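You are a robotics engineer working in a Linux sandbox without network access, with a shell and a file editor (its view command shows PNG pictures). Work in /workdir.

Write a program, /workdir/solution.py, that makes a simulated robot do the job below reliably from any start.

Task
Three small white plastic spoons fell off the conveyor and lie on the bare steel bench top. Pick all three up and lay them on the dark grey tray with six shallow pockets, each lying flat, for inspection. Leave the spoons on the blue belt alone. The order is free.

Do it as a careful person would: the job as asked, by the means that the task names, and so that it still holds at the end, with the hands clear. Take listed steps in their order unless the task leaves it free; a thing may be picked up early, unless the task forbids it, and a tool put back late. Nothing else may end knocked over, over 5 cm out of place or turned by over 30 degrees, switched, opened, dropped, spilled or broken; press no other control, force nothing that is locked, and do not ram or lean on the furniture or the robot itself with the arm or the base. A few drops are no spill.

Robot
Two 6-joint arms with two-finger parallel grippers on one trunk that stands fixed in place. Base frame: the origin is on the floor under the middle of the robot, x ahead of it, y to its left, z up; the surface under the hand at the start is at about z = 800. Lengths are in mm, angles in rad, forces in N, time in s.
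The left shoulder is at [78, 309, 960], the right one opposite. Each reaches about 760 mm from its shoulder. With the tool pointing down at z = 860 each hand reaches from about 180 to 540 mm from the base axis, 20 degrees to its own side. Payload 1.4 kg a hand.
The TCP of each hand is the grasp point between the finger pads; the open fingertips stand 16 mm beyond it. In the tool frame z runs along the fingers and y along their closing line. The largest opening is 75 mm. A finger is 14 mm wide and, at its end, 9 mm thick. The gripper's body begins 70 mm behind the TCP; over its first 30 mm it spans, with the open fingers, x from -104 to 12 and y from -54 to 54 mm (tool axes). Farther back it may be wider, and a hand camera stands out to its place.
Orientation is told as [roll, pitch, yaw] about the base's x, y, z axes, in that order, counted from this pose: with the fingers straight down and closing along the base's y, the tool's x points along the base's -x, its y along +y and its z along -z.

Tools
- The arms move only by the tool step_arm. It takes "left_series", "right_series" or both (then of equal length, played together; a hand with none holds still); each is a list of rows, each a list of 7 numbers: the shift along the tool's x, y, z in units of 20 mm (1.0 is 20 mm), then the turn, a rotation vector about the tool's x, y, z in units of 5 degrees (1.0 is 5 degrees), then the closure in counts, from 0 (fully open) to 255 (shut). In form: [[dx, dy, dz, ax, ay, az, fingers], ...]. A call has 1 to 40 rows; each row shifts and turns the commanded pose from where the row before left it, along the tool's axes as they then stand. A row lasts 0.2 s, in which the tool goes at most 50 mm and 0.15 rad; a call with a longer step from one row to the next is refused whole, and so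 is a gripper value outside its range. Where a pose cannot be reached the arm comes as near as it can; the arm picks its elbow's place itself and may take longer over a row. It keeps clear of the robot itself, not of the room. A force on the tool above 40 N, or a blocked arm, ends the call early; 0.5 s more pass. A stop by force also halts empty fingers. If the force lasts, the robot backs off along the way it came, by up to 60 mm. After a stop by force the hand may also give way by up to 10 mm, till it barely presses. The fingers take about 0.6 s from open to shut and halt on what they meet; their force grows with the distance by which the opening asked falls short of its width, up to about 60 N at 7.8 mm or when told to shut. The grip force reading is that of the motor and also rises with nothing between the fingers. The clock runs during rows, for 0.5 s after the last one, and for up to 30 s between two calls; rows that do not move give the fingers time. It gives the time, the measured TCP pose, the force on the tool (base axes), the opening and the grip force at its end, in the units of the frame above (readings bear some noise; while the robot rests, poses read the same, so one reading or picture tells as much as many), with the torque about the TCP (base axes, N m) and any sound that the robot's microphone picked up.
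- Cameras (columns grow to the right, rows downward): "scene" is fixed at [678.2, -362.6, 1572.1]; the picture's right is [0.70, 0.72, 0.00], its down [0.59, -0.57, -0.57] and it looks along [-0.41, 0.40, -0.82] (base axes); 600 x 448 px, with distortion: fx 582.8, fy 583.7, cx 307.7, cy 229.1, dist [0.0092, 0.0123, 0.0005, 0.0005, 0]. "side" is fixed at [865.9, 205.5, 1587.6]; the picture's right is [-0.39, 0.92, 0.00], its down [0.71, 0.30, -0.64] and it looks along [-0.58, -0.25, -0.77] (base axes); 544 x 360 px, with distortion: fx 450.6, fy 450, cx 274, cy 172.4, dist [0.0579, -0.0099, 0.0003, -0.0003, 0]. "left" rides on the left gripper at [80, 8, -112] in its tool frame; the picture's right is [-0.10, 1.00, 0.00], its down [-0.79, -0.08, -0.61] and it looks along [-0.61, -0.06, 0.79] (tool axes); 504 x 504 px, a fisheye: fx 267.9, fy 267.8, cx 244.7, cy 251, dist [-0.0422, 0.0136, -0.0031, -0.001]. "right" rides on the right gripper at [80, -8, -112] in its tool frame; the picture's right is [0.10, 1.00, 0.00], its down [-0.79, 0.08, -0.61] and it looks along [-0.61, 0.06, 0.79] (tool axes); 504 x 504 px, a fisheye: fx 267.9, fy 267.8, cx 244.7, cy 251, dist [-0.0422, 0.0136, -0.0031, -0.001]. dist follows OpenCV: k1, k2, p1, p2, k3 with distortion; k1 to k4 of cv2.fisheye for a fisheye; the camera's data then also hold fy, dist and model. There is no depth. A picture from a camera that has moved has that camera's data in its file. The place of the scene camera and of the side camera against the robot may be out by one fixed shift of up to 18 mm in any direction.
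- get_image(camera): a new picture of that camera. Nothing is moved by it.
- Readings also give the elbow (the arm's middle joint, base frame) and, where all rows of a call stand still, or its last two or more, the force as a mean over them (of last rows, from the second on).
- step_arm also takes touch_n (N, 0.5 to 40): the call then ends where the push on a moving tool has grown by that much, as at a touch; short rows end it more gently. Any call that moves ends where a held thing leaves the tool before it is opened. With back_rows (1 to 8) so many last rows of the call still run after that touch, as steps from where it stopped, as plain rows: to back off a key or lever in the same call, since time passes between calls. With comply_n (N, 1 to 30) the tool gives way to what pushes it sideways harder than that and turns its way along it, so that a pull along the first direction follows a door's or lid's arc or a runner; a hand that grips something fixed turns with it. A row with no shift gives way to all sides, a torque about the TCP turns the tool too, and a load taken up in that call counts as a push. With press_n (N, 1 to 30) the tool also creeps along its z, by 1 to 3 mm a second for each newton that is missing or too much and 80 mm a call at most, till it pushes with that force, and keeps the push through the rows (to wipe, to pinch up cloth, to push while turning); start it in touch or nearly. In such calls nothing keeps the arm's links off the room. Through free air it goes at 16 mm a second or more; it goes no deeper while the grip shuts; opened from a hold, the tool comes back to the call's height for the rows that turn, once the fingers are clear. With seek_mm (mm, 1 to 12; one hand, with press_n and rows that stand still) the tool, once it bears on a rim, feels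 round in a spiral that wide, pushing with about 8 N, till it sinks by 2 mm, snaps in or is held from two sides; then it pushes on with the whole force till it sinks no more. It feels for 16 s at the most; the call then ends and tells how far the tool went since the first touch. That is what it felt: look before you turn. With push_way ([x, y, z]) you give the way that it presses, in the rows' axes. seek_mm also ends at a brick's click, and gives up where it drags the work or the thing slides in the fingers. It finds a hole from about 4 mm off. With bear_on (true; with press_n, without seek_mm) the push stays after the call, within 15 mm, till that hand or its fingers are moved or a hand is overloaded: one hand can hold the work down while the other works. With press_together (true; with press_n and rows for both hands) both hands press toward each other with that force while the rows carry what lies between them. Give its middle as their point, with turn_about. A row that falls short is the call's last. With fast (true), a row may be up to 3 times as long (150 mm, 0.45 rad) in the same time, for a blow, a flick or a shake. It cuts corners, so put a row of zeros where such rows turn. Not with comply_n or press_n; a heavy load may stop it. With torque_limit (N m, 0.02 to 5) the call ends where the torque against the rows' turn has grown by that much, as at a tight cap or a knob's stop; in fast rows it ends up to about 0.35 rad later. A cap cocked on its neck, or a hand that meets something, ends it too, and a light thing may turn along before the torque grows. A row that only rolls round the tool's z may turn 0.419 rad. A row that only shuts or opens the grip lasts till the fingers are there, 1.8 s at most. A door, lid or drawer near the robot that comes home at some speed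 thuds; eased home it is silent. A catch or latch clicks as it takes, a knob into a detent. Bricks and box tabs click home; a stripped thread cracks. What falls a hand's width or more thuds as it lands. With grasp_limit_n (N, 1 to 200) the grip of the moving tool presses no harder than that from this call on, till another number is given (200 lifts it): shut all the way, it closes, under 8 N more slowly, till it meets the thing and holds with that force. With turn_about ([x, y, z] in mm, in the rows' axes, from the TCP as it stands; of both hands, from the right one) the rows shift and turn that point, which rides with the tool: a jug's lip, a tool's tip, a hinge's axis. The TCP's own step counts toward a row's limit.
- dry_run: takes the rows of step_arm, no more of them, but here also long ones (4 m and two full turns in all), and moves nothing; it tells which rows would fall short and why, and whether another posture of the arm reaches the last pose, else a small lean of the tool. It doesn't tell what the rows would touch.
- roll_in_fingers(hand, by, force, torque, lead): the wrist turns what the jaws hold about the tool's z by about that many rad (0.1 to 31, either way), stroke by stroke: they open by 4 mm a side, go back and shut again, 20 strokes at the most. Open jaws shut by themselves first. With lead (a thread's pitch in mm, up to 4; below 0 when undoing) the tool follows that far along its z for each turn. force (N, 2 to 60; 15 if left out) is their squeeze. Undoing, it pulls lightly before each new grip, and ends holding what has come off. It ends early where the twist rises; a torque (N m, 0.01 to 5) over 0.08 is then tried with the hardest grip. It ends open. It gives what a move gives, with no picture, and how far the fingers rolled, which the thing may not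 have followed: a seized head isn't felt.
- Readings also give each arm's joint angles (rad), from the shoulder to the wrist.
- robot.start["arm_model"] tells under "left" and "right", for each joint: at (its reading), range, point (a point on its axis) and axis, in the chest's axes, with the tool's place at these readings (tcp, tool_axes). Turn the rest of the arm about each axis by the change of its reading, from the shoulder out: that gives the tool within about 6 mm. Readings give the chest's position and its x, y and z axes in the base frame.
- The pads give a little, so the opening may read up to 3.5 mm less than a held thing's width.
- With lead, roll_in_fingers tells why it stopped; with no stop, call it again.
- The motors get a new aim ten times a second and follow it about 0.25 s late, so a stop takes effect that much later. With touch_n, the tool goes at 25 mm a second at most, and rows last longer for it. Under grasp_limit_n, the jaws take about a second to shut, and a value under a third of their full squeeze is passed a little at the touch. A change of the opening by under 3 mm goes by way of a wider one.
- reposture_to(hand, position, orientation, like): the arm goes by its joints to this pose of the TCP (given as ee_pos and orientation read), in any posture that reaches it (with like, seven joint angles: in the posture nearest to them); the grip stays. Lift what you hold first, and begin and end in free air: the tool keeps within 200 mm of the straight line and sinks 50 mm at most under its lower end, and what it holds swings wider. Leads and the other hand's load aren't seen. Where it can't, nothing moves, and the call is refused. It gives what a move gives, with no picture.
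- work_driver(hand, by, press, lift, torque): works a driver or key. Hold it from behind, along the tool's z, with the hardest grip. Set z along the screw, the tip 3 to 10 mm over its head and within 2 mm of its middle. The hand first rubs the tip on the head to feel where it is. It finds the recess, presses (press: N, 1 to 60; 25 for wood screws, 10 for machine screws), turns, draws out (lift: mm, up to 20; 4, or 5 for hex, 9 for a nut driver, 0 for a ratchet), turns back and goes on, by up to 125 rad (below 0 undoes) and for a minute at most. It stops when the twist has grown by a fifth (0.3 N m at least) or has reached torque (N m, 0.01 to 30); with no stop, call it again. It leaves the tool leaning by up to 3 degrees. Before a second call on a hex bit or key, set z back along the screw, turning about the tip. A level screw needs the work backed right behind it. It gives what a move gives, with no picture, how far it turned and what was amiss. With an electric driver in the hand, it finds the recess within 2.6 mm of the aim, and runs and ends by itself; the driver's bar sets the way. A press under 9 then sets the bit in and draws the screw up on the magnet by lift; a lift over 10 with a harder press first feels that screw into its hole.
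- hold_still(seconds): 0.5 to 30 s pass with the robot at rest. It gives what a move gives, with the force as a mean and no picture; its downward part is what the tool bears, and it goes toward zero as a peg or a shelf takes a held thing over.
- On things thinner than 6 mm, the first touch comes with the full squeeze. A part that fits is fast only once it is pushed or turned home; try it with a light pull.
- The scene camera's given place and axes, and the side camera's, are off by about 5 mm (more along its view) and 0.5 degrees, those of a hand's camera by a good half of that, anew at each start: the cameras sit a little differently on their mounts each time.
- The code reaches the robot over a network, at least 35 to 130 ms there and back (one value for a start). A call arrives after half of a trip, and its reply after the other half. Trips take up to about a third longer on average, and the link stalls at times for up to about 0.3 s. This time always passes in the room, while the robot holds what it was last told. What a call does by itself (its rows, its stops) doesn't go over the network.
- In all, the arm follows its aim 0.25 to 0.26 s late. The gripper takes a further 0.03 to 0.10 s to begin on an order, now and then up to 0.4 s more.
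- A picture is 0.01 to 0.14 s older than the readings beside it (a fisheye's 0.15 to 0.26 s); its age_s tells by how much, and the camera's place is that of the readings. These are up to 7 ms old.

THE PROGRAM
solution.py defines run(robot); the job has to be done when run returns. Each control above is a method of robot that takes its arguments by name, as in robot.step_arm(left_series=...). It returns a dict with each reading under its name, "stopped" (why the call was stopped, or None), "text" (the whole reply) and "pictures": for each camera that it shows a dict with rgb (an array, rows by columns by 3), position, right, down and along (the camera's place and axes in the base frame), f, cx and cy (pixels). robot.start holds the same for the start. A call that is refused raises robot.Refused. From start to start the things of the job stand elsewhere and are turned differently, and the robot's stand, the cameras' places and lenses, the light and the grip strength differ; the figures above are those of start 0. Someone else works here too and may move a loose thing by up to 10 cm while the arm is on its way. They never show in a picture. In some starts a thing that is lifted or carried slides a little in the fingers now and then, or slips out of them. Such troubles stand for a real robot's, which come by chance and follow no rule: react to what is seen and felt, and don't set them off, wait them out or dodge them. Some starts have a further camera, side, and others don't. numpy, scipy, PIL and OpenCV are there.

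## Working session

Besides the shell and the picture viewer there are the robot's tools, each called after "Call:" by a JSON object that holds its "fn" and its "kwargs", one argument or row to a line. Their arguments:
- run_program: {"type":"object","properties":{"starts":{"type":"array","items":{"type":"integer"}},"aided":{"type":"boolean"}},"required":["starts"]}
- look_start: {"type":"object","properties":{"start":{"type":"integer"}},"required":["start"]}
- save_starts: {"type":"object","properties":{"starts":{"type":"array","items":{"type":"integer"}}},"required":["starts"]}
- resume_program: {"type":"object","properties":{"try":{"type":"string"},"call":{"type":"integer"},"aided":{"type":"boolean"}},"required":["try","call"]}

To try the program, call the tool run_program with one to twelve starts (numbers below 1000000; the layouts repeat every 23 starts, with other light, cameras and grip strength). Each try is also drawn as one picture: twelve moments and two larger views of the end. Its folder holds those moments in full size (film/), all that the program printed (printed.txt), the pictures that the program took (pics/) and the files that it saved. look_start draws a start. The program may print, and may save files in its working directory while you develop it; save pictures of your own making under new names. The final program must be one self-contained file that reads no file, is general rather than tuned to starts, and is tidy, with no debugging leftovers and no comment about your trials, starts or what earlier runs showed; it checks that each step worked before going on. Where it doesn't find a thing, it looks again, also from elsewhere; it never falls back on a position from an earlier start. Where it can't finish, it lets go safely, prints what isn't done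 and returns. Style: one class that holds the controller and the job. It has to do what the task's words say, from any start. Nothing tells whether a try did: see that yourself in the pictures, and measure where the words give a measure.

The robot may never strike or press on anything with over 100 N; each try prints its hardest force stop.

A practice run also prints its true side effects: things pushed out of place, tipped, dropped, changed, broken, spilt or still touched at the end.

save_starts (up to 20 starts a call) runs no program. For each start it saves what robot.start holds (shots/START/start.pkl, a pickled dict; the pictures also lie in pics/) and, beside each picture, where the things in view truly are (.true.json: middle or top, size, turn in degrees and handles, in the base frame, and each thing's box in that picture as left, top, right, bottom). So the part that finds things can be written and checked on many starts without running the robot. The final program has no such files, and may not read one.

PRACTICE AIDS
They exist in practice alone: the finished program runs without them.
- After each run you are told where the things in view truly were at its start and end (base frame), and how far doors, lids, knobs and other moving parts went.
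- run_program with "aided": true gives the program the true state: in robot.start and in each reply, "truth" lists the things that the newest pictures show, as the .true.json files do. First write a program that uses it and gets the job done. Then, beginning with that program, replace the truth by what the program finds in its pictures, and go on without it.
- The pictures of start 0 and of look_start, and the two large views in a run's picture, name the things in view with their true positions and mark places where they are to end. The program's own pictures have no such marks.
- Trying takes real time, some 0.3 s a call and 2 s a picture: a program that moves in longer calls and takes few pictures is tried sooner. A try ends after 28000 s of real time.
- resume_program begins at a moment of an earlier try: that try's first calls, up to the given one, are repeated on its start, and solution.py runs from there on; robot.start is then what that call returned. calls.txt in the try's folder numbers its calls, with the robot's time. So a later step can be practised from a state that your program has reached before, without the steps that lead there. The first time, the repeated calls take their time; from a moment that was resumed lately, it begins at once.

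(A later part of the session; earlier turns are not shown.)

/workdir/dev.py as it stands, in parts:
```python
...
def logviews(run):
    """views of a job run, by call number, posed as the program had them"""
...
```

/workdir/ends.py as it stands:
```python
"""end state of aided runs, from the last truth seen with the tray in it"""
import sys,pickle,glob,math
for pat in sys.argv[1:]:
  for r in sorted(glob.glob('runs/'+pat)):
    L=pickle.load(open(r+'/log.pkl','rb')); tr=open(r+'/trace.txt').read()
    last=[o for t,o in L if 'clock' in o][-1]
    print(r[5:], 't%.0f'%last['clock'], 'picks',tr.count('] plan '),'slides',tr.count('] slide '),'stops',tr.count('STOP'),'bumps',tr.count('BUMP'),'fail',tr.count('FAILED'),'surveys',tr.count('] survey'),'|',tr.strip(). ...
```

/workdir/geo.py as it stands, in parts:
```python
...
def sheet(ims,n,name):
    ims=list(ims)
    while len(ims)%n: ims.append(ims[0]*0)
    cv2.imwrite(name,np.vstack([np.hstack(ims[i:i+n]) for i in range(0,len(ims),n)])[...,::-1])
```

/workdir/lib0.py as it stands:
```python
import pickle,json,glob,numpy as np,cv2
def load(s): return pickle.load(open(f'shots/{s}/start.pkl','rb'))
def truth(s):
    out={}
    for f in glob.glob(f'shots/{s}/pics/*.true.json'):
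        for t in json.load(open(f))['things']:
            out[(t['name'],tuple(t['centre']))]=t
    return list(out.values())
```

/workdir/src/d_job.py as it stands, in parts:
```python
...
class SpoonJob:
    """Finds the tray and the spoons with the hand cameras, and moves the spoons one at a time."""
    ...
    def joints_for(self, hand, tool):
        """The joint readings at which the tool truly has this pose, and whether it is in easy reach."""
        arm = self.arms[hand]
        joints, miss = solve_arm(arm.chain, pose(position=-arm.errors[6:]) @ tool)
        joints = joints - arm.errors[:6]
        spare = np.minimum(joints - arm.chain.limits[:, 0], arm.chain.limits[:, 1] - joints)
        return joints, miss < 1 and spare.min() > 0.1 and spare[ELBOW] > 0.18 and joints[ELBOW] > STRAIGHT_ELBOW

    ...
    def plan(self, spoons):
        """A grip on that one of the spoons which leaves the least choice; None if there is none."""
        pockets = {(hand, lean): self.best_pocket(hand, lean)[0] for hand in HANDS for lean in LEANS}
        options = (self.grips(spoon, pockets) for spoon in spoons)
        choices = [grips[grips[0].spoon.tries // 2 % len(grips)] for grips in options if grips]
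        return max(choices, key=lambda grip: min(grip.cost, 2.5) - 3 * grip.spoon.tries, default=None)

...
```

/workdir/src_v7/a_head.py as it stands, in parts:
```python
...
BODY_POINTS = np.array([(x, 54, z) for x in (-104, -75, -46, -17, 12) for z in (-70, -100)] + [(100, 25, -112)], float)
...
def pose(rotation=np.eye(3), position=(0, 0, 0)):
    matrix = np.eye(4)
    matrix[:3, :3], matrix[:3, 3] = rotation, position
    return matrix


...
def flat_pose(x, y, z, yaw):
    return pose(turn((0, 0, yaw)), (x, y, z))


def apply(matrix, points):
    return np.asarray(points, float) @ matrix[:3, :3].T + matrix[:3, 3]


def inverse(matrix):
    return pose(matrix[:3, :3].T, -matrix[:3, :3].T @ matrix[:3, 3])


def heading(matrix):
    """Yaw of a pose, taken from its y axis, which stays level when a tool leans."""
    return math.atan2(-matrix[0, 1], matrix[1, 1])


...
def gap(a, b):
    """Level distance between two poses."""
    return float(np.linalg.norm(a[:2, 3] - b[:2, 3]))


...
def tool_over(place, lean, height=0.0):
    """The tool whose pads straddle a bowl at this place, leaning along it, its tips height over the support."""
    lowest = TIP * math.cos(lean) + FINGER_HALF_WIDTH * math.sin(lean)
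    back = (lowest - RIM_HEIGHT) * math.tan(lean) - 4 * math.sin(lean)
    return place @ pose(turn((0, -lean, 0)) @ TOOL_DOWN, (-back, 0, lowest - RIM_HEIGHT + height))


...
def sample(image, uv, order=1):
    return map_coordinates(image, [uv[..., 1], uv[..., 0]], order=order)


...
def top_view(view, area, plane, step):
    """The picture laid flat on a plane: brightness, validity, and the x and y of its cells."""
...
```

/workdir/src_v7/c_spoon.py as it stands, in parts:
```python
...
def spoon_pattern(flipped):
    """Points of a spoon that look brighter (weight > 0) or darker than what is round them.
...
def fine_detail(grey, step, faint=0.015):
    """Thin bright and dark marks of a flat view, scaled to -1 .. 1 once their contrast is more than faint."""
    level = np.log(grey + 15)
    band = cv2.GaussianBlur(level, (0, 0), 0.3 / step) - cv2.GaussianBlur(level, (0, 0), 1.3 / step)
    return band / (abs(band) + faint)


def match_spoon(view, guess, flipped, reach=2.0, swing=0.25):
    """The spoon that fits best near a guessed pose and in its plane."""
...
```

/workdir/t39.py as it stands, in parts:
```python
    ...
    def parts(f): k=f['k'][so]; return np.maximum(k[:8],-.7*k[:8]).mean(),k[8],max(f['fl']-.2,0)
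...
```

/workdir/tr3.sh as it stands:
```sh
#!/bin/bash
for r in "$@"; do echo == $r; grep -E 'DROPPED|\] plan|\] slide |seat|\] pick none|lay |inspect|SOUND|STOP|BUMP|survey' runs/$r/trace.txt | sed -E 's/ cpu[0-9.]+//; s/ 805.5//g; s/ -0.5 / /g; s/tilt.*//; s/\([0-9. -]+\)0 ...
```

```bash
cd /workdir; python ends.py '042_*'; W=170 ./tr3.sh 042_start319 042_start321
```

```text
042_start313 t237 picks 3 slides 0 stops 0 bumps 0 fail 0 surveys 1 | Done: all three spoons lie flat in pockets of the tray.
042_start314 t226 picks 3 slides 0 stops 0 bumps 0 fail 0 surveys 1 | Done: all three spoons lie flat in pockets of the tray.
042_start315 t231 picks 3 slides 0 stops 0 bumps 0 fail 0 surveys 1 | Done: all three spoons lie flat in pockets of the tray.
042_start316 t286 picks 5 slides 0 stops 0 bumps 0 fail 0 surveys 1 | Done: all three spoons lie flat in pockets of the tray.
042_start317 t239 picks 3 slides 0 stops 0 bumps 0 fail 0 surveys 1 | Done: all three spoons lie flat in pockets of the tray.
042_start318 t244 picks 3 slides 0 stops 0 bumps 0 fail 0 surveys 1 | Done: all three spoons lie flat in pockets of the tray.
042_start319 t931 picks 15 slides 7 stops 0 bumps 0 fail 0 surveys 4 | Not done: 2 of 3 spoons lie on the tray, 2 of them flat in a
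042_start320 t271 picks 5 slides 0 stops 0 bumps 0 fail 0 surveys 1 | Done: all three spoons lie flat in pockets of the tray.
042_start321 t454 picks 6 slides 1 stops 2 bumps 0 fail 1 surveys 1 | Done: all three spoons lie flat in pockets of the tray.
042_start322 t232 picks 3 slides 0 stops 0 bumps 0 fail 0 surveys 1 | Done: all three spoons lie flat in pockets of the tray.
042_start323 t246 picks 3 slides 0 stops 0 bumps 0 fail 0 surveys 1 | Done: all three spoons lie flat in pockets of the tray.
== 042_start319
[0-41] survey [ 588. -180.] [[487.0, -469.0, 42.0], [530.0, 313.0, 42.0]] (567 125 -157)0.50/0 (340 -289 146)0.68/0 (474 -199 -23)0.78/0 
[41-46]  laid  | (567 125 -157)0.50/0 (340 -289 146)0.68/0 (474 -199 -23)0.78/0 
[46-46] plan left (567 125 -157) turned 180 lean 30 cost 1.79
[46-54] pick none
[58-58] plan right (474 -199 -23) turned -0 lean 20 cost 1.17
[76-90] lay True
[90-94]  laid [3] | (568 125 -157)0.65/1 (340 -289 146)0.68/0 
[94-94] plan right (340 -289 146) turned 180 lean 0 cost 0.27
[113-126] lay True
[126-131]  laid [0] [3] | (568 125 -157)0.65/1 
[131-131] plan left (568 125 -157) turned 180 lean 30 cost 1.81
[131-148] pick none
[153-153] plan left (568 125 -157) turned 180 lean 30 cost 9.01 STUB
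[153-212] pick none
[217-217] plan left (557 132 170) turned 160 lean 25 cost 3.36
[217-261] pick none
[266-266] plan left (570 117 137) turned 160 lean 30 cost 5.59
[266-269] pick none
[277-277] plan none
[280-280] slide False (661 150 136) -> (561 150 136)
[280-280] plan none
[283-283] slide False (661 150 136) -> (561 150 136)
[283-283] plan none
[286-286] slide False (660 150 137) -> (560 150 137)
[286-286] plan none
[290-290] slide False (661 147 137) -> (561 147 137)
[304-349] survey [ 588. -184.] [[505.0, -454.0, 42.0], [526.0, 309.0, 42.0]] (657 150 134)0.46/5 
[349-352]  laid [0] [3] | (657 150 134)0.46/5 
[352-352] plan none
[357-357] slide False (659 146 137) -> (559 146 137)
[357-357] plan none
[360-360] slide False (659 146 134) -> (559 146 134)
[360-402] survey [ 588. -164.] [[531.0, 320.0, 42.0]] (655 147 137)0.67/7 
[402-405]  laid [0] [3] | (655 147 137)0.67/7 
[405-405] plan none
[409-409] slide False (659 146 135) -> (559 146 135)
[415-449] survey [ 588. -180.] [[516.0, 324.0, 42.0]] (656 149 139)0.48/8 
[449-452]  laid [0] [3] | (656 149 139)0.48/8 
[452-452] plan none
== 042_start321
[0-41] survey [ 536. -116.] [[468.0, -421.0, 42.0], [415.0, 357.0, 42.0]] (452 130 -167)0.63/0 (307 -257 147)0.71/0 (384 -225 -158)0.76/0 
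[41-44]  laid  | (452 130 -167)0.63/0 (307 -257 147)0.71/0 (384 -225 -158)0.76/0 
[44-44] plan left (452 130 -167) turned 180 lean 30 cost 1.68
   STOP 65 stopped in row 3 (left hand): the held thing left the tool
[64-68] lay False
[75-79]  laid  | (307 -257 147)0.71/0 (384 -225 -158)0.76/0 (446 135 -165)0.67/0
[79-79] plan left (446 135 -165) turned 180 lean 0 cost 0.34
[104-119] lay True
[119-124]  laid [0] | (307 -257 147)0.71/0 (384 -225 -158)0.76/0 
[124-124] plan right (307 -257 147) turned 180 lean 0 cost 0.32
   STOP 147 stopped in row 9 (right hand): the held thing left the tool
[145-150] lay False
[156-159]  laid [0] | (384 -225 -158)0.76/0 (292 -213 -65)0.65/0F
[159-159] plan right (384 -225 -158) turned 180 lean 0 cost 0.28
[179-191] lay True
[191-195]  laid [5] [0] | (292 -213 -65)0.65/0F
[195-195] plan none
[221-226]  laid [5] [0] | (290 -214 -64)0.42/1F
[199-226] slide True (290 -214 -64) -> (364 -214 -65)
[238-238] plan right (361 -210 -64) turned 180 lean 0 cost 0.65 STUB
[258-269] lay True
[269-273]  laid [5] [0] [2]F | 
```

View /workdir/runs/042_start319/film.png

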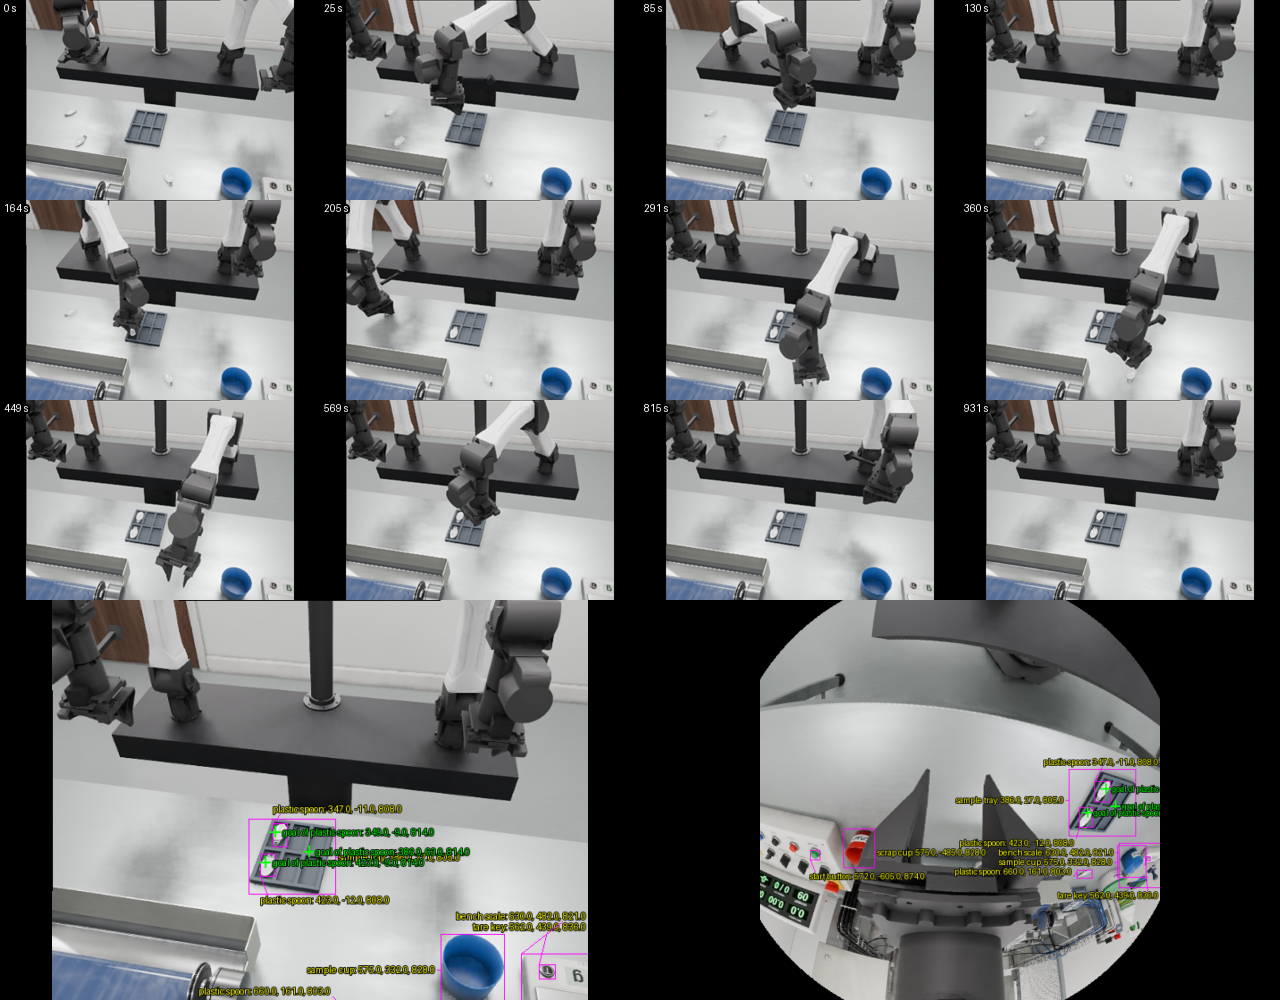

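```bash
cd /workdir; awk '/^\[46-46/,/^\[58-58/' runs/042_start319/trace.txt | cut -c1-200; echo ...; awk '/^\[131-131.*plan/,/^\[277-277.*plan/' runs/042_start319/trace.txt | sed -E 's/ cpu[0-9.]+//; s/ 805.5//g' | cut -c1-170
```

```text
[46-46 t88 cpu0.3] measure_tray right q1.00 n279 d235 (378.4 22.1 810.3 -3) tilt [0.  0.1]
[41-46 t88 cpu3.3] inspect_tray True laid  | (567.2 125.1 805.5 -157)0.50/0 (340.5 -289.6 805.5 146)0.68/0 (158.3 -225.9 805.5 102)0.36/0 (474.2 -199.8 805.5 -23)0.78/0 (173.8 -1.3 805.5 132)0.32/0
[46-46 t88 cpu3.8] plan left (567.2 125.1 805.5 -157) turned 180 lean 30 cost 1.79
[50-50 t103 cpu1.9] note_spoons (570.0 127.1 805.5 -160)0.35/1 (340.5 -289.6 805.5 146)0.68/0 (158.3 -225.9 805.5 102)0.36/0 (474.2 -199.8 805.5 -23)0.78/0 (173.8 -1.3 805.5 132)0.32/0
[50-52 t108 cpu0.0] settle [-0.1  0.2  1.4] [-0.2  0.1  0. ] deg F [-0.9, -0.4, 1.3]
     match 0.30 (573.3 129.4 805.5 -159) moved (-3.9 -1.0 0.0 1)
[46-54 t110 cpu2.2] pick none
A spoon could not be taken where it was seen; looking again.
[58-58 t115 cpu8.2] note_spoons (568.6 125.9 805.5 -157)0.65/1 (340.5 -289.6 805.5 146)0.68/0 (158.3 -225.9 805.5 102)0.36/0 (474.2 -199.8 805.5 -23)0.78/0 (173.8 -1.3 805.5 132)0.32/0
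...
[131-131 t228] plan left (568.6 125.9 -157) turned 180 lean 30 cost 1.81
[136-136 t244] note_spoons (569.9 126.0 -160)0.42/2 (158.3 -225.9 102)0.36/0 (173.8 -1.3 132)0.32/0
[136-138 t249] settle [-0.5 -0.6  0.6] [ 0.  -0.   0.1] deg F [5.4, -2.3, 1.7]
     match 0.30 (572.8 128.3 -158) moved (-3.5 -1.2 0.0 2)
[141-146 t256] touch_down h 4.8 [-0.4 -0.  -4.8] [0.5 1.8 0.2] deg F [-4.9, 0.7, 2.5]
     match 0.30 (566.6 125.2 810.3 -171) moved (6.9 0.5 0.0 -13)
[131-148 t257] pick none
A spoon could not be taken where it was seen; looking again.
[153-153 t264] note_spoons (568.8 125.6 -157)0.66/2 (158.3 -225.9 102)0.36/0 (173.8 -1.3 132)0.32/0
[153-153 t264] plan left (568.8 125.6 -157) turned 180 lean 30 cost 9.01 STUB
[156-156 t277] note_spoons (569.7 126.4 -159)0.45/3 (158.3 -225.9 102)0.36/0 (173.8 -1.3 132)0.32/0
[156-163 t288] settle [-0.5  1.5 -1. ] [0.2 0.1 0. ] deg F [0.7, -0.7, -1.1]
     match 0.35 (572.6 127.8 -165) moved (-3.3 -0.3 0.0 -6)
[165-172 t296] touch_down h 4.9 [-0.6 -1.5 -4.7] [0.  0.1 0.1] deg F [-14.3, 5.5, 1.4]
     match 0.46 (566.2 126.3 810.4 -160) moved (6.6 -0.3 0.0 5)
[174-176 t301] settle [ 0.6  0.8 -0.4] [0.2 0.2 0. ] deg F [7.0, -2.7, 0.0]
     match 0.45 (566.6 125.1 810.4 -157) moved (0.1 1.3 0.0 3)
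[178-186 t309] touch_down h 1.0 [-1.6 -0.1 -1.1] [1.  2.4 0. ] deg F [4.3, -2.2, -0.6]
     match 0.33 (565.2 127.0 811.4 -153) moved (0.5 -2.3 0.0 5)
[188-195 t319] settle [-0.3 -0.7 -3.7] [-0.3 -0.5 -0.2] deg F [0.5, -0.6, -0.4]
     match 0.46 (564.6 126.1 811.4 -157) moved (0.9 0.5 0.0 -4)
[198-206 t329] touch_down h -0.5 [-0.9 -0.5 -0.8] [-0.2 -0.6 -0.1] deg F [0.5, -0.1, 0.4]
     match 0.36 (565.2 126.6 810.9 -159) moved (-0.7 -0.2 0.0 -2)
[210-211 t339] set_fingers left 0 -> 0.0 f 3.3 at (596.8 137.4 821.0 22)
[211-212 t341] set_fingers left 40.0 -> 39.2 f 0.2 at (590.6 153.0 822.0 22)
[153-212 t341] pick none
A spoon could not be taken where it was seen; looking again.
[217-217 t347] note_spoons (557.1 132.1 170)0.66/3 (158.3 -225.9 102)0.36/0 (173.8 -1.3 132)0.32/0 (463.2 45.4 -94)0.31/0F
[217-217 t347] plan left (557.1 132.1 170) turned 160 lean 25 cost 3.36
[220-220 t361] note_spoons (558.0 130.6 169)0.61/4 (158.3 -225.9 102)0.36/0 (173.8 -1.3 132)0.32/0 (463.2 45.4 -94)0.31/0F
[220-225 t370] settle [-0.9 -0.7  1.3] [-0.3 -0.4  0.2] deg F [0.0, -0.1, 2.4]
     match 0.41 (559.4 127.3 172) moved (-2.0 2.9 0.0 3)
[227-229 t374] settle [0.8 1.1 0.4] [-0.1 -0.2 -0.1] deg F [-11.5, 4.4, -0.3]
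     match 0.46 (558.7 127.3 167) moved (0.7 0.1 0.0 -5)
[231-238 t382] touch_down h 4.1 [ 0.   1.1 -4.2] [ 0.4  1.  -0. ] deg F [1.2, 0.0, 4.0]
     match 0.54 (554.8 130.9 809.6 170) moved (4.6 -2.6 0.0 2)
[240-245 t390] settle [ 0.3  1.1 -1. ] [0.4 1.2 0.2] deg F [-5.9, 2.0, -2.8]
     match 0.56 (554.8 130.1 809.6 170) moved (-0.2 0.7 0.0 -0)
[247-256 t400] touch_down h 0.6 [-0.6  1.1 -0.7] [ 1.   3.  -0.1] deg F [-3.6, 1.9, -0.4]
     match 0.42 (554.3 130.7 810.2 169) moved (0.7 -0.4 0.0 -1)
[258-260 t406] set_fingers left 0 -> 6.8 f 7.3 at (552.5 129.2 827.4 -30)
[260-261 t408] set_fingers left 40.0 -> 39.7 f 0.2 at (552.7 129.3 827.2 -30)
[217-261 t408] pick none
A spoon could not be taken where it was seen; looking again.
[266-266 t413] note_spoons (570.2 117.6 137)0.61/4 (158.3 -225.9 102)0.36/0 (173.8 -1.3 132)0.32/0 (463.2 45.4 -94)0.31/0F
[266-266 t413] plan left (570.2 117.6 137) turned 160 lean 30 cost 5.59
[269-269 t426] note_spoons (158.3 -225.9 102)0.36/0 (173.8 -1.3 132)0.32/0 (463.2 45.4 -94)0.31/0F
[266-269 t426] pick none
A spoon could not be taken where it was seen; looking again.
[273-273 t432] note_spoons (158.3 -225.9 102)0.36/0 (173.8 -1.3 132)0.32/0 (461.9 41.1 -94)0.31/0F (657.3 149.2 137)0.41/0
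[277-277 t442] note_spoons (158.3 -225.9 102)0.36/0 (173.8 -1.3 132)0.32/0 (461.9 41.1 -94)0.31/0F (660.9 150.1 135)0.48/1
[277-277 t442] plan none
```

```bash
cd /workdir; cat show.py; python show.py 042_start319:50,54,58,140,148,174
```

```text
exec(open('dev.py').read())
ims=[];cache={}
for a in sys.argv[1:]:
    r,ns=a.split(':'); V=logviews(glob.glob('runs/'+r)[0])
    for n in ns.split(','):
        k=min(V,key=lambda k:abs(k-int(n))); im=V[k].rgb[:400].copy(); cv2.putText(im,f'{r} {k}',(4,14),0,.5,(255,255,0)); ims.append(im)
sheet(ims,min(3,len(ims)),'v/a.png')
```

View /workdir/v/a.png

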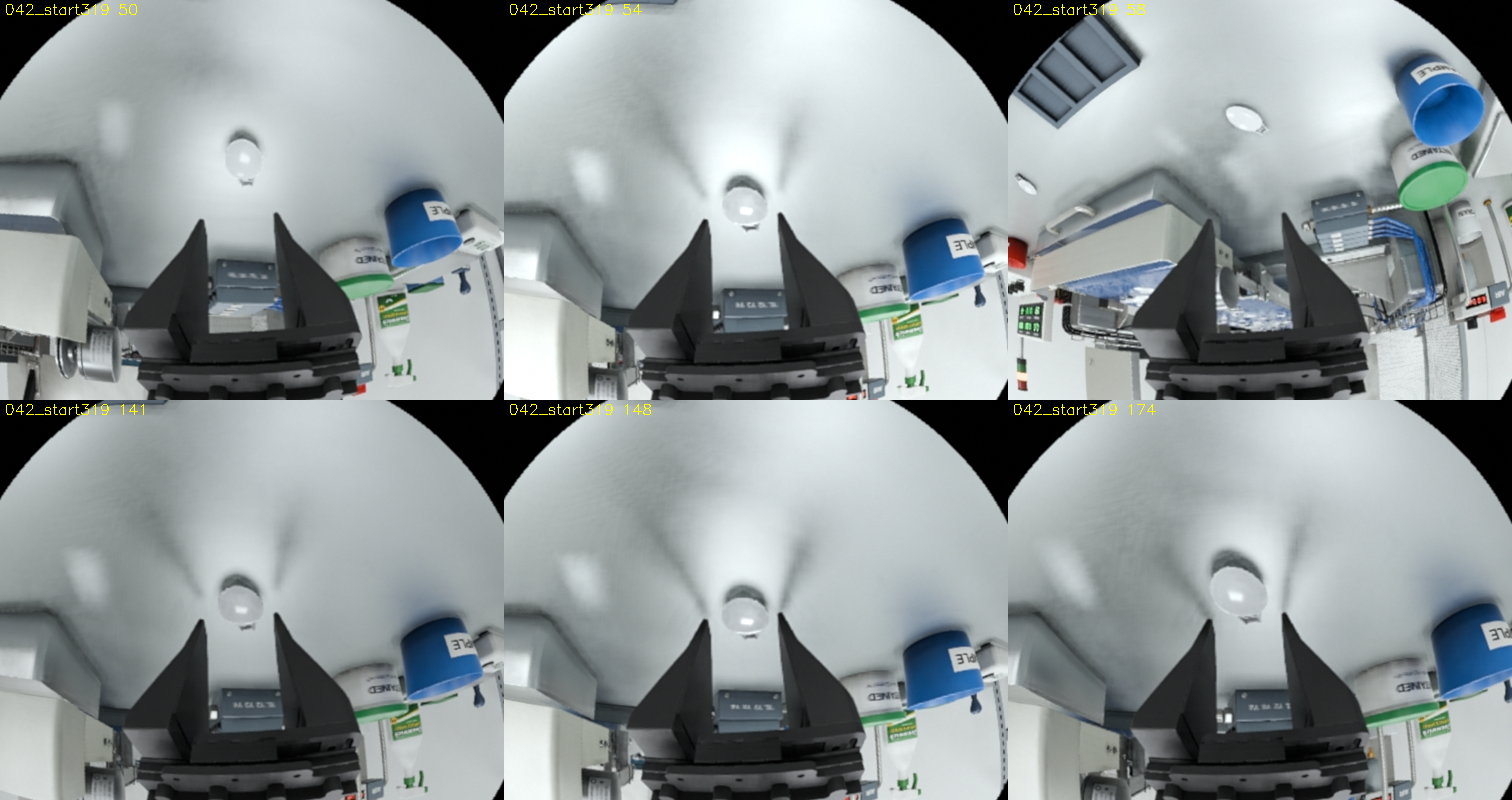

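```bash
cd /workdir; cat dev.py; cat > t71.py <<'E'
exec(open('dev.py').read())
r=glob.glob('runs/'+sys.argv[1])[0]; V=logviews(r); ims=[]
x,y,z,yaw=map(float,sys.argv[2].split(','))
for n in map(int,sys.argv[3].split(',')):
    k=min(V,key=lambda k:abs(k-n)); v=V[k]; g=flat_pose(x,y,z,math.radians(yaw))
    f=match_spoon(v,g,False,9,0.36)
    top=top_view(v,[(-44,44),(-30,30)],f.pose,0.2)[0]; det=fine_detail(top,0.2)
    pts,w=spoon_pattern(False); parts=sample(det,(pts[:,:2]+(44,30))/0.2)@w
    print(k,'%.2f'%f.score,f.pose[:3,3].round(1),round(math.degrees(heading(f.pose))),parts.round(3),'eye',(inverse(f.pose)@v.pose)[:3,3].round())
    a=cv2.cvtColor(np.clip((top-top.min())/(np.ptp(top))*255,0,255).astype(np.uint8),cv2.COLOR_GRAY2RGB)
    b=cv2.cvtColor((det*127+128).astype(np.uint8),cv2.COLOR_GRAY2RGB)
    for p,ww in zip(pts,w.sum(1)): cv2.circle(b,tuple(int(round(c)) for c in (p[:2]+(44,30))/0.2),1,(255,0,0) if ww>0 else (0,90,255),-1)
    ims.append(np.vstack([a,b]))
sheet(ims,4,'v/a.png')
E
python t71.py 042_start319 568,126,808,-157 50,54,148,174
```

```text
import glob,pickle,time,sys,os
exec(''.join(open(f).read() for f in sorted(glob.glob('src/[a-c]_*.py'))))
from scipy.optimize import least_squares
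from geo import shots,sheet
from lib0 import load,truth
def toolpose(read,h): return pose(Rotation.from_euler('xyz',read[h+'_orientation']).as_matrix()@TOOL_DOWN,read[h+'_ee_pos'])
def startshots(n):
    d=load(n); d['truth']=truth(n)
    return [dict(tag='start',cam=c,pic=p,read=d,truth=d['truth'],start=d,run=f'shots/{n}') for c,p in d['pictures'].items()]
def viewof(s,margin=6):
    v=make_view(s['pic'])
    if s['cam'] in HANDS: hide_gripper(v,inverse(v.pose)@toolpose(s['read'],s['cam']),s['read'][s['cam']+'_grip_width'])
    return v
def calibrated(run):
    """shots of a run with hand cameras corrected through the joint model, in the true frame"""
    S=shots(run); F=pickle.load(open('fits.pkl','rb')); out=[]
    for h in HANDS:
        O=[f for f in F if f['run']==run and f['cam']==h and f['q']>.88 and f['n']>150]
        ch=arm_chain(S[0]['start'],h); tr=[t for t in S[0]['start']['truth'] if t['name']=='sample tray'][0]
        T0=flat_pose(*tr['centre'][:2],811,math.radians(tr['yaw']))
        def cor(x,read,P):
            q=np.array(read[h+'_joint angles'])[ch.used]
            return nudge([*x[6:9],0,0,0])@forward(ch,q+x[:6])[0]@inverse(forward(ch,q)[0])@P
        def errs(x):
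            o_=[]
            for o in O:
                W=cor(x,o['read'],o['pose'])@o['frame']
                if W[:3,0]@T0[:3,0]<0: W=W@flat_pose(0,0,0,math.pi)
                o_.append(np.r_[W[:3,3]-T0[:3,3],np.degrees(turn_vector(W[:3,:3]@T0[:3,:3].T))]/[1,1,1,.3,.3,.4])
            return np.ravel(o_)
        sp=np.r_[.015,.02,.02,.05,.04,.05,5,5,5]
        x=least_squares(lambda x:np.r_[errs(x),x/sp],np.zeros(9),x_scale=sp,loss='soft_l1',f_scale=1.5).x if O else np.zeros(9)
        for s in S:
            if s['cam']==h:
                s['view']=viewof(s); s['view'].pose=cor(x,s['read'],s['view'].pose)
    for s in S:
        if 'view' not in s: s['view']=viewof(s)
    return S
def patch(v,P,z,size=(70,44),res=.25,img=None):
    a,b=np.meshgrid(np.arange(-size[0]/2,size[0]/2,res),np.arange(-size[1]/2,size[1]/2,res))
    X=apply(P,np.stack([a,b,a*0],-1)); X[...,2]=z
    uv=pixels(v,X).astype(np.float32); return cv2.remap(v.grey if img is None else img,uv,None,cv2.INTER_CUBIC)
def logviews(run):
    """views of a job run, by call number, posed as the program had them"""
    L=pickle.load(open(run+'/log.pkl','rb')); out={}; last=L[0][1]
    for i,(t,o) in enumerate(L):
        if 'left_ee_pos' in o: last=o
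        if t=='view':
            g=L[i-1][1]; p=g['pictures'][o['hand']]; v=make_view(p); v.rgb=p['rgb']
            hide_gripper(v,inverse(o['mount'])@inverse(v.pose)@toolpose(last,o['hand']),last[o['hand']+'_grip_width'])
            v.given=v.pose; v.pose=o['pose']; v.hand=o['hand']; v.tooltrue=o['tool']; v.tray0=o['tray']; v.truth=g.get('truth'); v.read=last; v.n=o['n']; v.run=run
            out[o['n']]=v
    return out
def remount(V):
    """true tool pose in the camera's axes per hand, from the finger outline"""
    out={}
    for h in HANDS:
        F=[]
        for k,v in V.items():
            if v.hand==h and v.read[h+'_grip_width']>35 and len(F)<6:
                T=inverse(v.given)@toolpose(v.read,h); f=fit_fingers(v,T,v.read[h+'_grip_width'])
                if f is not None: F.append(f)
        if F: out[h]=pose(F[0][:3,:3],np.median([f[:3,3] for f in F],0))
    return out
50 0.39 [567.5 126.4 808. ] -157 [-0.023 -0.027  0.055  0.073  0.07  -0.007 -0.038 -0.039  0.105] eye [139. -11. 125.]
54 0.37 [569.5 128.2 808. ] -159 [-0.023 -0.038  0.049  0.074  0.069 -0.036 -0.031 -0.028  0.075] eye [133. -13.  82.]
148 0.34 [569.6 128.1 808. ] -158 [-0.024 -0.03   0.064  0.073  0.069 -0.019 -0.048 -0.021  0.043] eye [131. -13.  70.]
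174 0.45 [569.2 127.3 808. ] -155 [-0.05  -0.051  0.067  0.073  0.072  0.048 -0.012 -0.04   0.093] eye [103. -30.  74.]
```

View /workdir/v/a.png

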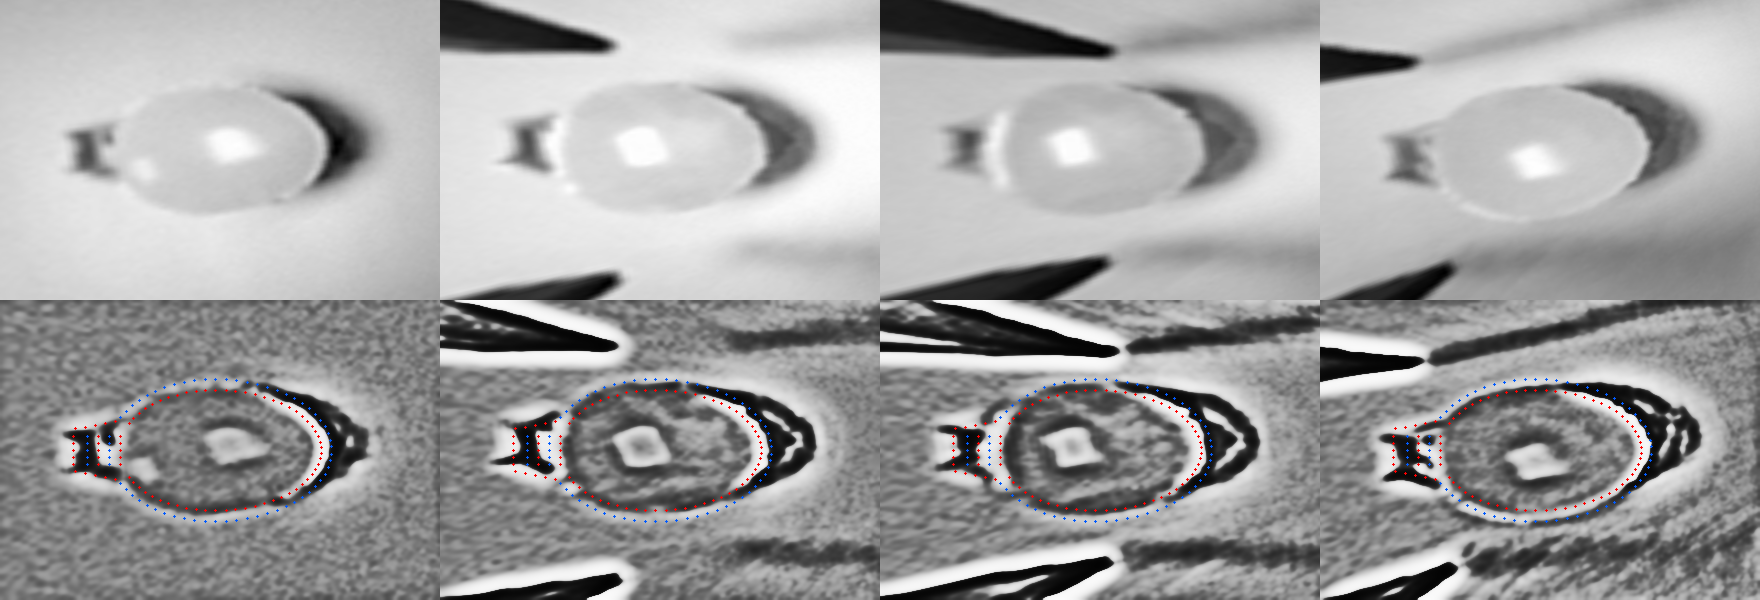

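```bash
cd /workdir; cat > t72.py <<'E'
import glob,re,numpy as np
lo=[];al=[]
for f in sorted(glob.glob('runs/0[23-4][0-9]_*/trace.txt')):
    if int(f[5:8])<23: continue
    L=open(f).read().split('\n'); inpick=False
    for i,l in enumerate(L):
        if '] plan ' in l: inpick=True; plan=l.split('] plan ')[1]
        if 'set_fingers' in l and ' 0 ->' in l: inpick=False
        if 'inspect' in l or 'pick none' in l: inpick=False
        m=re.match(r'\s+match ([\d.]+) .* moved (.*)',l)
        if m and inpick:
            s=float(m.group(1)); al.append(s)
            if s<0.36: print(f[5:-10],s,m.group(2),plan[:60],'| next:',L[i+1].split('] ')[-1][:30])
print(len(al),np.percentile(al,[1,5,25,50,75]))
E
python t72.py
cat > t73.py <<'E'
exec(open('dev.py').read())
rng=np.random.default_rng(0); S=[]
for r in sorted(glob.glob('runs/04[12]_*')):
    V=logviews(r)
    for k,v in V.items():
        T=v.tooltrue
        if T[2,3]<845 and v.read[v.hand+'_grip_width']>35:
            for dx,dy in ((0,45),(0,-45),(-55,0)):
                yaw=heading(T); g=flat_pose(*T[:2,3],805.5,yaw)@flat_pose(dx-15,dy,0,math.pi*rng.integers(2))
                if v.tray0 is not None and gap(g,v.tray0)<140: continue
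                S.append([match_spoon(v,g,fl,9,0.36).score for fl in (False,True)])
S=np.array(S); print(len(S),np.percentile(S,[50,75,90,97,100],axis=0).round(2).T)
E
python t73.py
```

```text
024_start108 0.3 (-7.2 6.9 0.0 -2) right (509.7 43.9 805.5 26) turned -0 lean 30 open 40 cost 3 | next: deg F [3.8, 2.0, -1.1]
024_start108 0.34 (-6.8 0.4 0.0 1) right (509.7 43.9 805.5 26) turned -0 lean 30 open 40 cost 3 | next: deg F [2.9, 3.1, -0.4]
024_start108 0.31 (-5.0 1.0 0.0 1) right (509.7 43.9 805.5 26) turned -0 lean 30 open 40 cost 3 | next: pick none
024_start108 0.31 (-4.6 0.0 0.0 3) right (506.1 43.1 810.5 23) turned 0 lean 30 open 40 cost 3. | next: deg F [-0.1, 0.1, -2.3]
024_start108 0.31 (-1.9 -0.8 0.0 -1) right (506.1 43.1 810.5 23) turned 0 lean 30 open 40 cost 3. | next:    STOP 245 stopped in row 1 (
024_start108 0.3 (-6.5 2.1 0.0 6) right (485.0 37.3 809.9 28) turned 0 lean 30 open 40 cost 4. | next: deg F [6.9, 6.8, -1.0]
024_start108 0.35 (-0.9 -1.1 0.0 -1) right (485.0 37.3 809.9 28) turned 0 lean 30 open 40 cost 4. | next: set_fingers right 0 -> 0.2 f 1
024_start108 0.32 (-5.8 -7.1 0.0 7) right (507.6 72.0 805.5 20) turned 0 lean 30 open 40 cost 3. | next: deg F [1.5, 2.9, -0.7]
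024_start108 0.32 (0.7 2.0 0.0 -1) right (507.6 72.0 805.5 20) turned 0 lean 30 open 40 cost 3. | next: set_fingers right 0 -> 0.0 f 0
024_start114 0.13 (-10.0 9.0 0.0 -23) left (451.6 130.6 805.5 -167) turned 180 lean 25 open 40 cos | next: pick none
024_start58 0.2 (-2.6 -6.7 0.0 21) left (504.2 185.5 805.5 59) turned 180 lean 0 open 40 cost 0 | next: pick none
025_start114 0.21 (-4.4 8.9 0.0 -22) left (452.3 130.7 805.5 -167) turned 180 lean 0 open 40 cost | next: pick none
034_start4 0.34 (-1.2 2.2 0.0 11) none | next: set_fingers right 8.0 -> 9.7 f
035_start17 0.19 (-3.0 6.4 0.0 -22) right (262.7 -303.2 805.5 97) turned 180 lean 0 cost 0.24 | next: pick none
036_start11 0.21 (-7.9 4.0 0.0 6) right (311.6 -265.8 805.5 -73) turned -0 lean 0 cost 0.41 | next: pick none
036_start13 0.31 (-3.6 2.9 0.0 -1) right (411.1 -4.8 805.5 -32) turned -0 lean 0 cost 0.37 | next: deg F [1.3, 0.3, 0.1]
036_start13 0.33 (-1.4 -6.9 0.0 -18) right (411.1 -4.8 805.5 -32) turned -0 lean 0 cost 0.37 | next: deg F [-0.1, 0.1, 0.4]
036_start13 0.33 (2.7 6.2 0.0 1) right (411.1 -4.8 805.5 -32) turned -0 lean 0 cost 0.37 | next: deg F [2.2, 1.2, 0.5]
036_start13 0.31 (5.9 -2.4 0.0 2) right (411.1 -4.8 805.5 -32) turned -0 lean 0 cost 0.37 | next: deg F [-5.3, -4.2, -1.4]
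036_start13 0.31 (0.5 -1.1 0.0 -3) right (411.1 -4.8 805.5 -32) turned -0 lean 0 cost 0.37 | next: deg F [-2.6, -1.7, 1.5]
036_start13 0.31 (4.9 4.6 0.0 10) right (411.1 -4.8 805.5 -32) turned -0 lean 0 cost 0.37 | next: deg F [0.3, -0.2, 0.7]
036_start13 0.32 (-7.0 -2.4 0.0 -10) right (411.1 -4.8 805.5 -32) turned -0 lean 0 cost 0.37 | next: deg F [-1.2, -0.9, 0.8]
036_start13 0.33 (-8.0 -1.4 0.0 7) right (411.1 -4.8 805.5 -32) turned -0 lean 0 cost 0.37 | next: deg F [-8.0, -7.4, -0.4]
036_start13 0.3 (1.5 2.0 0.0 -17) right (411.1 -4.8 805.5 -32) turned -0 lean 0 cost 0.37 | next: pick none
036_start13 0.33 (9.4 3.1 0.0 -21) none | next: deg F [6.8, 7.0, 0.0]
036_start17 0.2 (-2.7 6.5 0.0 -20) right (262.9 -303.2 805.5 97) turned 180 lean 0 cost 0.23 | next: pick none
038_start223 0.09 (10.0 8.9 0.0 17) left (529.5 225.5 805.5 17) turned -0 lean 30 cost 5.82 | next: pick none
038_start227 0.1 (-9.6 -9.0 0.0 22) left (566.8 126.9 805.5 -157) turned 180 lean 30 cost 1.76 | next: pick none
038_start227 0.33 (-4.3 -0.5 0.0 -1) left (602.8 155.3 805.5 -141) turned 160 lean 30 cost 4.19 | next: deg F [-2.0, -1.1, -0.1]
038_start229 0.17 (-0.6 8.7 0.0 -7) right (307.7 -257.7 805.5 147) turned 180 lean 0 cost 0.32 | next: pick none
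042_start316 0.19 (1.5 7.8 0.0 -22) right (262.3 -304.5 805.5 97) turned 180 lean 0 cost 0.24 | next: pick none
042_start319 0.3 (-3.9 -1.0 0.0 1) left (567.2 125.1 805.5 -157) turned 180 lean 30 cost 1.79 | next: pick none
042_start319 0.3 (-3.5 -1.2 0.0 2) left (568.6 125.9 805.5 -157) turned 180 lean 30 cost 1.81 | next: deg F [-4.9, 0.7, 2.5]
042_start319 0.3 (6.9 0.5 0.0 -13) left (568.6 125.9 805.5 -157) turned 180 lean 30 cost 1.81 | next: pick none
042_start319 0.35 (-3.3 -0.3 0.0 -6) left (568.8 125.6 805.5 -157) turned 180 lean 30 cost 9.01 S | next: deg F [-14.3, 5.5, 1.4]
042_start319 0.33 (0.5 -2.3 0.0 5) left (568.8 125.6 805.5 -157) turned 180 lean 30 cost 9.01 S | next: deg F [0.5, -0.6, -0.4]
042_start320 0.18 (6.0 -8.3 0.0 -24) right (489.0 -252.7 805.5 4) turned -0 lean 20 cost 1.11 | next: pick none
623 [0.1922 0.33   0.54   0.68   0.78  ]
256 [[0.13 0.16 0.18 0.19 0.22]
 [0.15 0.17 0.19 0.22 0.3 ]]
```

```bash
cd /workdir; cat > t74.py <<'E'
import glob,re,collections
C=collections.Counter()
for f in sorted(glob.glob('runs/*/trace.txt')):
    if int(f[5:8])<23: continue
    L=open(f).read().split('\n')
    for i,l in enumerate(L):
        k=re.search(r'plan (\w)\w+ (\(.*?\)) turned (\S+) lean (\d+)',l)
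        if k and 'STUB' not in l:
            w=None;lay=''
            for m in L[i+1:]:
                if '] plan' in m or 'inspect_tray' in m: break
                q=re.search(r'set_fingers \w+ 0 -> ([\d.]+)',m)
                if q: w=float(q.group(1))
                if '] lay' in m: lay=m.split('] lay ')[1]
            if w is None: continue
            skew=abs(int(k.group(3))) not in (0,180); ok=21<w<29
            C[skew,int(k.group(4))>=20,ok]+=1
            if skew or not ok: print(f[5:-10],k.group(2),'T',k.group(3),'L',k.group(4),'w',w,lay)
for k in sorted(C): print('skew %s lean>=20 %s held %s'%k,C[k])
E
python t74.py; W=150 ./tr3.sh 042_start316 042_start320
```

```text
033_start4 (480.0 -327.1 805.5 -62) T 160 L 0 w 25.3 True
033_start4 (311.2 80.0 816.2 174) T -160 L 0 w 24.8 True
034_start8 (462.3 -65.0 805.5 91) T -90 L 30 w 0.1 
034_start8 (258.1 167.1 805.5 -21) T -90 L 0 w 51.5 
036_start10 (315.9 -46.8 805.5 93) T -160 L 0 w 27.5 True
038_start225 (494.9 -136.8 805.5 -25) T -0 L 30 w 1.4 
038_start227 (602.8 155.3 805.5 -141) T 160 L 30 w 24.7 True
042_start319 (557.1 132.1 805.5 170) T 160 L 25 w 6.8 
skew False lean>=20 False held True 171
skew False lean>=20 True held False 1
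skew False lean>=20 True held True 32
skew True lean>=20 False held False 1
skew True lean>=20 False held True 3
skew True lean>=20 True held False 2
skew True lean>=20 True held True 1
== 042_start316
[0-42] survey [ 540. -168.] [[472.0, -479.0, 42.0], [442.0, 298.0, 42.0]] (341 139 110)0.61/0 (277 -179 -98)0.71/0 (262 -304 97)0.70/0 
[42-45]  laid  | (341 139 110)0.61/0 (277 -179 -98)0.71/0 (262 -304 97)0.70/0 
[45-45] plan right (262 -304 97) turned 180 lean 0 cost 0.24
[45-52] pick none
[56-56] plan right (277 -179 -98) turned 180 lean 0 cost 0.12
[73-83] lay True
[83-87]  laid [5] | (341 139 110)0.61/0 (262 -305 97)0.67/1 (234 -380 97)0.65/0
[87-87] plan right (234 -380 97) turned 180 lean 0 cost 0.13
[105-124] lay True
[124-128]  laid [4] [5] | (341 139 110)0.61/0 (262 -305 97)0.67/1 
[128-128] plan right (262 -305 97) turned 180 lean 0 cost 0.25
[128-131] pick none
[135-135] plan left (341 139 110) turned 180 lean 0 cost 0.17
[156-166] lay True
[166-170]  laid [4] [5] [2] | 
== 042_start320
[0-39] survey [ 592. -172.] [[524.0, -474.0, 42.0], [477.0, 295.0, 42.0]] (357 171 -115)0.59/0 (382 -273 16)0.75/0 (489 -252 4)0.79/0
[39-42]  laid  | (357 171 -115)0.59/0 (382 -273 16)0.75/0 (489 -252 4)0.79/0
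[42-42] plan right (489 -252 4) turned -0 lean 20 cost 1.11
[42-49] pick none
[54-54] plan right (441 -231 2) turned -0 lean 0 cost 0.05
[74-85] lay True
[85-89]  laid [5] | (357 171 -115)0.59/0 (382 -273 16)0.75/0 (491 -253 5)0.82/1
[89-89] plan right (382 -273 16) turned -0 lean 0 cost 0.06
[110-122] lay True
[122-126]  laid [5] [4] | (357 171 -115)0.59/0 (491 -253 5)0.82/1
[126-126] plan right (491 -253 5) turned -0 lean 20 cost 1.14
[126-129] pick none
[133-133] plan left (357 171 -115) turned 180 lean 7 cost 0.77
[152-161] lay True
[161-166]  laid [5] [4] [2] | 
```

```bash
cd /workdir; cat > t75.py <<'E'
exec(open('dev.py').read()); exec(open('src/d_job.py').read())
j=SpoonJob(SimpleNamespace(start=load(20))); b=j.arms['left'].chain.points[0]; print(b)
a=math.atan2(150-b[1],660-b[0]); print('need',math.hypot(150-b[1],660-b[0]))
for lean in (0,14,25,30,36,40,45,50):
    o=[]
    for h in (0,20,55):
        best=0
        for r in range(400,760,4):
            p=flat_pose(b[0]+r*math.cos(a),b[1]+r*math.sin(a),805.5,a)
            if j.joints_for('left',tool_over(p,math.radians(lean),h))[1]: best=r
        o.append(best)
    T=tool_over(flat_pose(0,0,5.5,0),math.radians(lean),5.5)
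    print(lean,o,'lowest body',apply(T,BODY_POINTS)[:,2].min().round())
for n,(x,y) in {20:(573,139),0:(538,152),16:(527,224),12:(502,173)}.items(): print(n,round(math.hypot(x-b[0],y-b[1])))
for n,(x,y) in {14:(528,102),18:(497,137),6:(493,77),8:(470,67),1:(303,-42)}.items(): print(n,round(math.hypot(x-b[0],y-b[1])))
E
python t75.py; W=150 ./tr3.sh 038_start227; cat harness_slide.py
```

```text
[ 60.16  300.088 919.1  ]
need 618.3319766468495
0 [472, 464, 456] lowest body 92.0
14 [532, 528, 516] lowest body 88.0
25 [580, 576, 568] lowest body 81.0
30 [604, 600, 588] lowest body 70.0
36 [628, 624, 616] lowest body 54.0
40 [648, 644, 636] lowest body 44.0
45 [668, 664, 656] lowest body 30.0
50 [688, 684, 680] lowest body 17.0
20 538
0 500
16 473
12 460
14 508
18 466
6 487
8 471
1 420
== 038_start227
[0-41] survey [ 584. -200.] [[506.0, -489.0, 42.0], [528.0, 309.0, 42.0]] (566 126 -157)0.62/0 (340 -288 146)0.67/0 (474 -199 -22)0.75/0 
[41-45]  laid  | (566 126 -157)0.62/0 (340 -288 146)0.67/0 (474 -199 -22)0.75/0 
[45-45] plan left (566 126 -157) turned 180 lean 30 cost 1.76
[45-54] pick none
[58-58] plan right (474 -199 -22) turned -0 lean 20 cost 1.18
[76-92] lay True
[92-96]  laid [3] | (340 -288 146)0.67/0 (640 163 -156)0.53/0
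[96-96] plan right (340 -288 146) turned 180 lean 0 cost 0.27
[114-125] lay True
[125-129]  laid [0] [3] | (640 163 -156)0.53/0
[129-129] plan none
[134-155] slide left (644 161 -150) -> (542 159 -157)
[155-160]  laid [0] [3] | (644 161 -150)0.58/1 
[163-163] plan left (602 155 -141) turned 160 lean 30 cost 4.19
[217-233] lay True
[233-238]  laid [5] [0] [3] | 


# ======== practice harness: slide spoons with the shut fingertips
def _true_spoons(j):
    out = {}
    for cam in ('scene', 'left', 'right'):
        for x in j.robot.get_image(camera=cam).get('truth', []):
            if x['name'] == 'plastic spoon' and x['centre'][2] < 830 and x['centre'][0] < 610: out[tuple(x['centre'])] = (x['centre'], x['yaw'], x['tilt'])
    return list(out.values())
def _work(j):
    j.survey(0.0); j.checked = j.inspect_tray('right')
    spoon = min((s for s in j.loose if s.score > 0.55), key=lambda s: math.dist(s.pose[:2, 3], (330, -220)))
    hand = 'right'
    for k, (lean, press, dx, dy, dyaw) in enumerate(((0, 3, 0, -30, 0), (0, 1.5, 30, 0, 0), (0, 3, 0, 30, 0.5), (0, 0, -30, 0, -0.5), (0.44, 3, 0, -30, 0), (0.44, 3, 30, 0, 0), (0.44, 3, -30, 0, 0.5), (0.44, 0, 0, 30, 0))):
        off = min((flat_pose(0, 0, 0, t) for t in (0, math.pi)), key=lambda o: j.strain(hand, spoon.pose @ o, lean))
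        aim = lambda h: tool_over(spoon.pose @ off, lean, h)
        j.set_fingers(hand, OPENING)
        j.travel(hand, aim(LOOK_HEIGHT)); j.note_spoons(j.look(hand), spoon.pose[:2, 3], 50)
        spoon = min(j.loose, key=lambda s: gap(s.pose, spoon.pose))
        j.settle(hand, aim(AIM_HEIGHT + 5), 1.5); j.find_again(hand, spoon, 9)
        near = lambda: min(_true_spoons(j), key=lambda x: math.dist(x[0][:2], spoon.pose[:2, 3]))
        a = near()
        j.set_fingers(hand, 0)
        h = j.touch_down(hand, aim(RIM_HEIGHT))
        t0 = j.tool(hand)
        goal = pose(turn((0, 0, dyaw)) @ t0[:3, :3], t0[:3, 3] + (dx, dy, -3 * (press == 0)))
        kw = dict(press_n=press) if press else {}
        j.drive(hand, j.joints_for(hand, goal)[0] - j.joints(hand), pace=4.0, **kw)
        t1 = j.tool(hand); F = j.reading[hand + '_ft_force']
        j.rise(hand, 880); j.set_fingers(hand, OPENING)
        spoon.pose = pose(position=(dx, dy, 0)) @ spoon.pose @ flat_pose(0, 0, 0, dyaw)
        b = near()
        print('SLIDE', (lean, press, dx, dy, dyaw), 'touch %.1f' % h, 'tool moved', (t1 - t0)[:3, 3].round(1), 'F', F, 'spoon moved', np.subtract(b[0], a[0]), 'yaw', b[1] - a[1], 'tilt', b[2])
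SpoonJob.work = _work
SpoonJob.holding = lambda j, h: False
```

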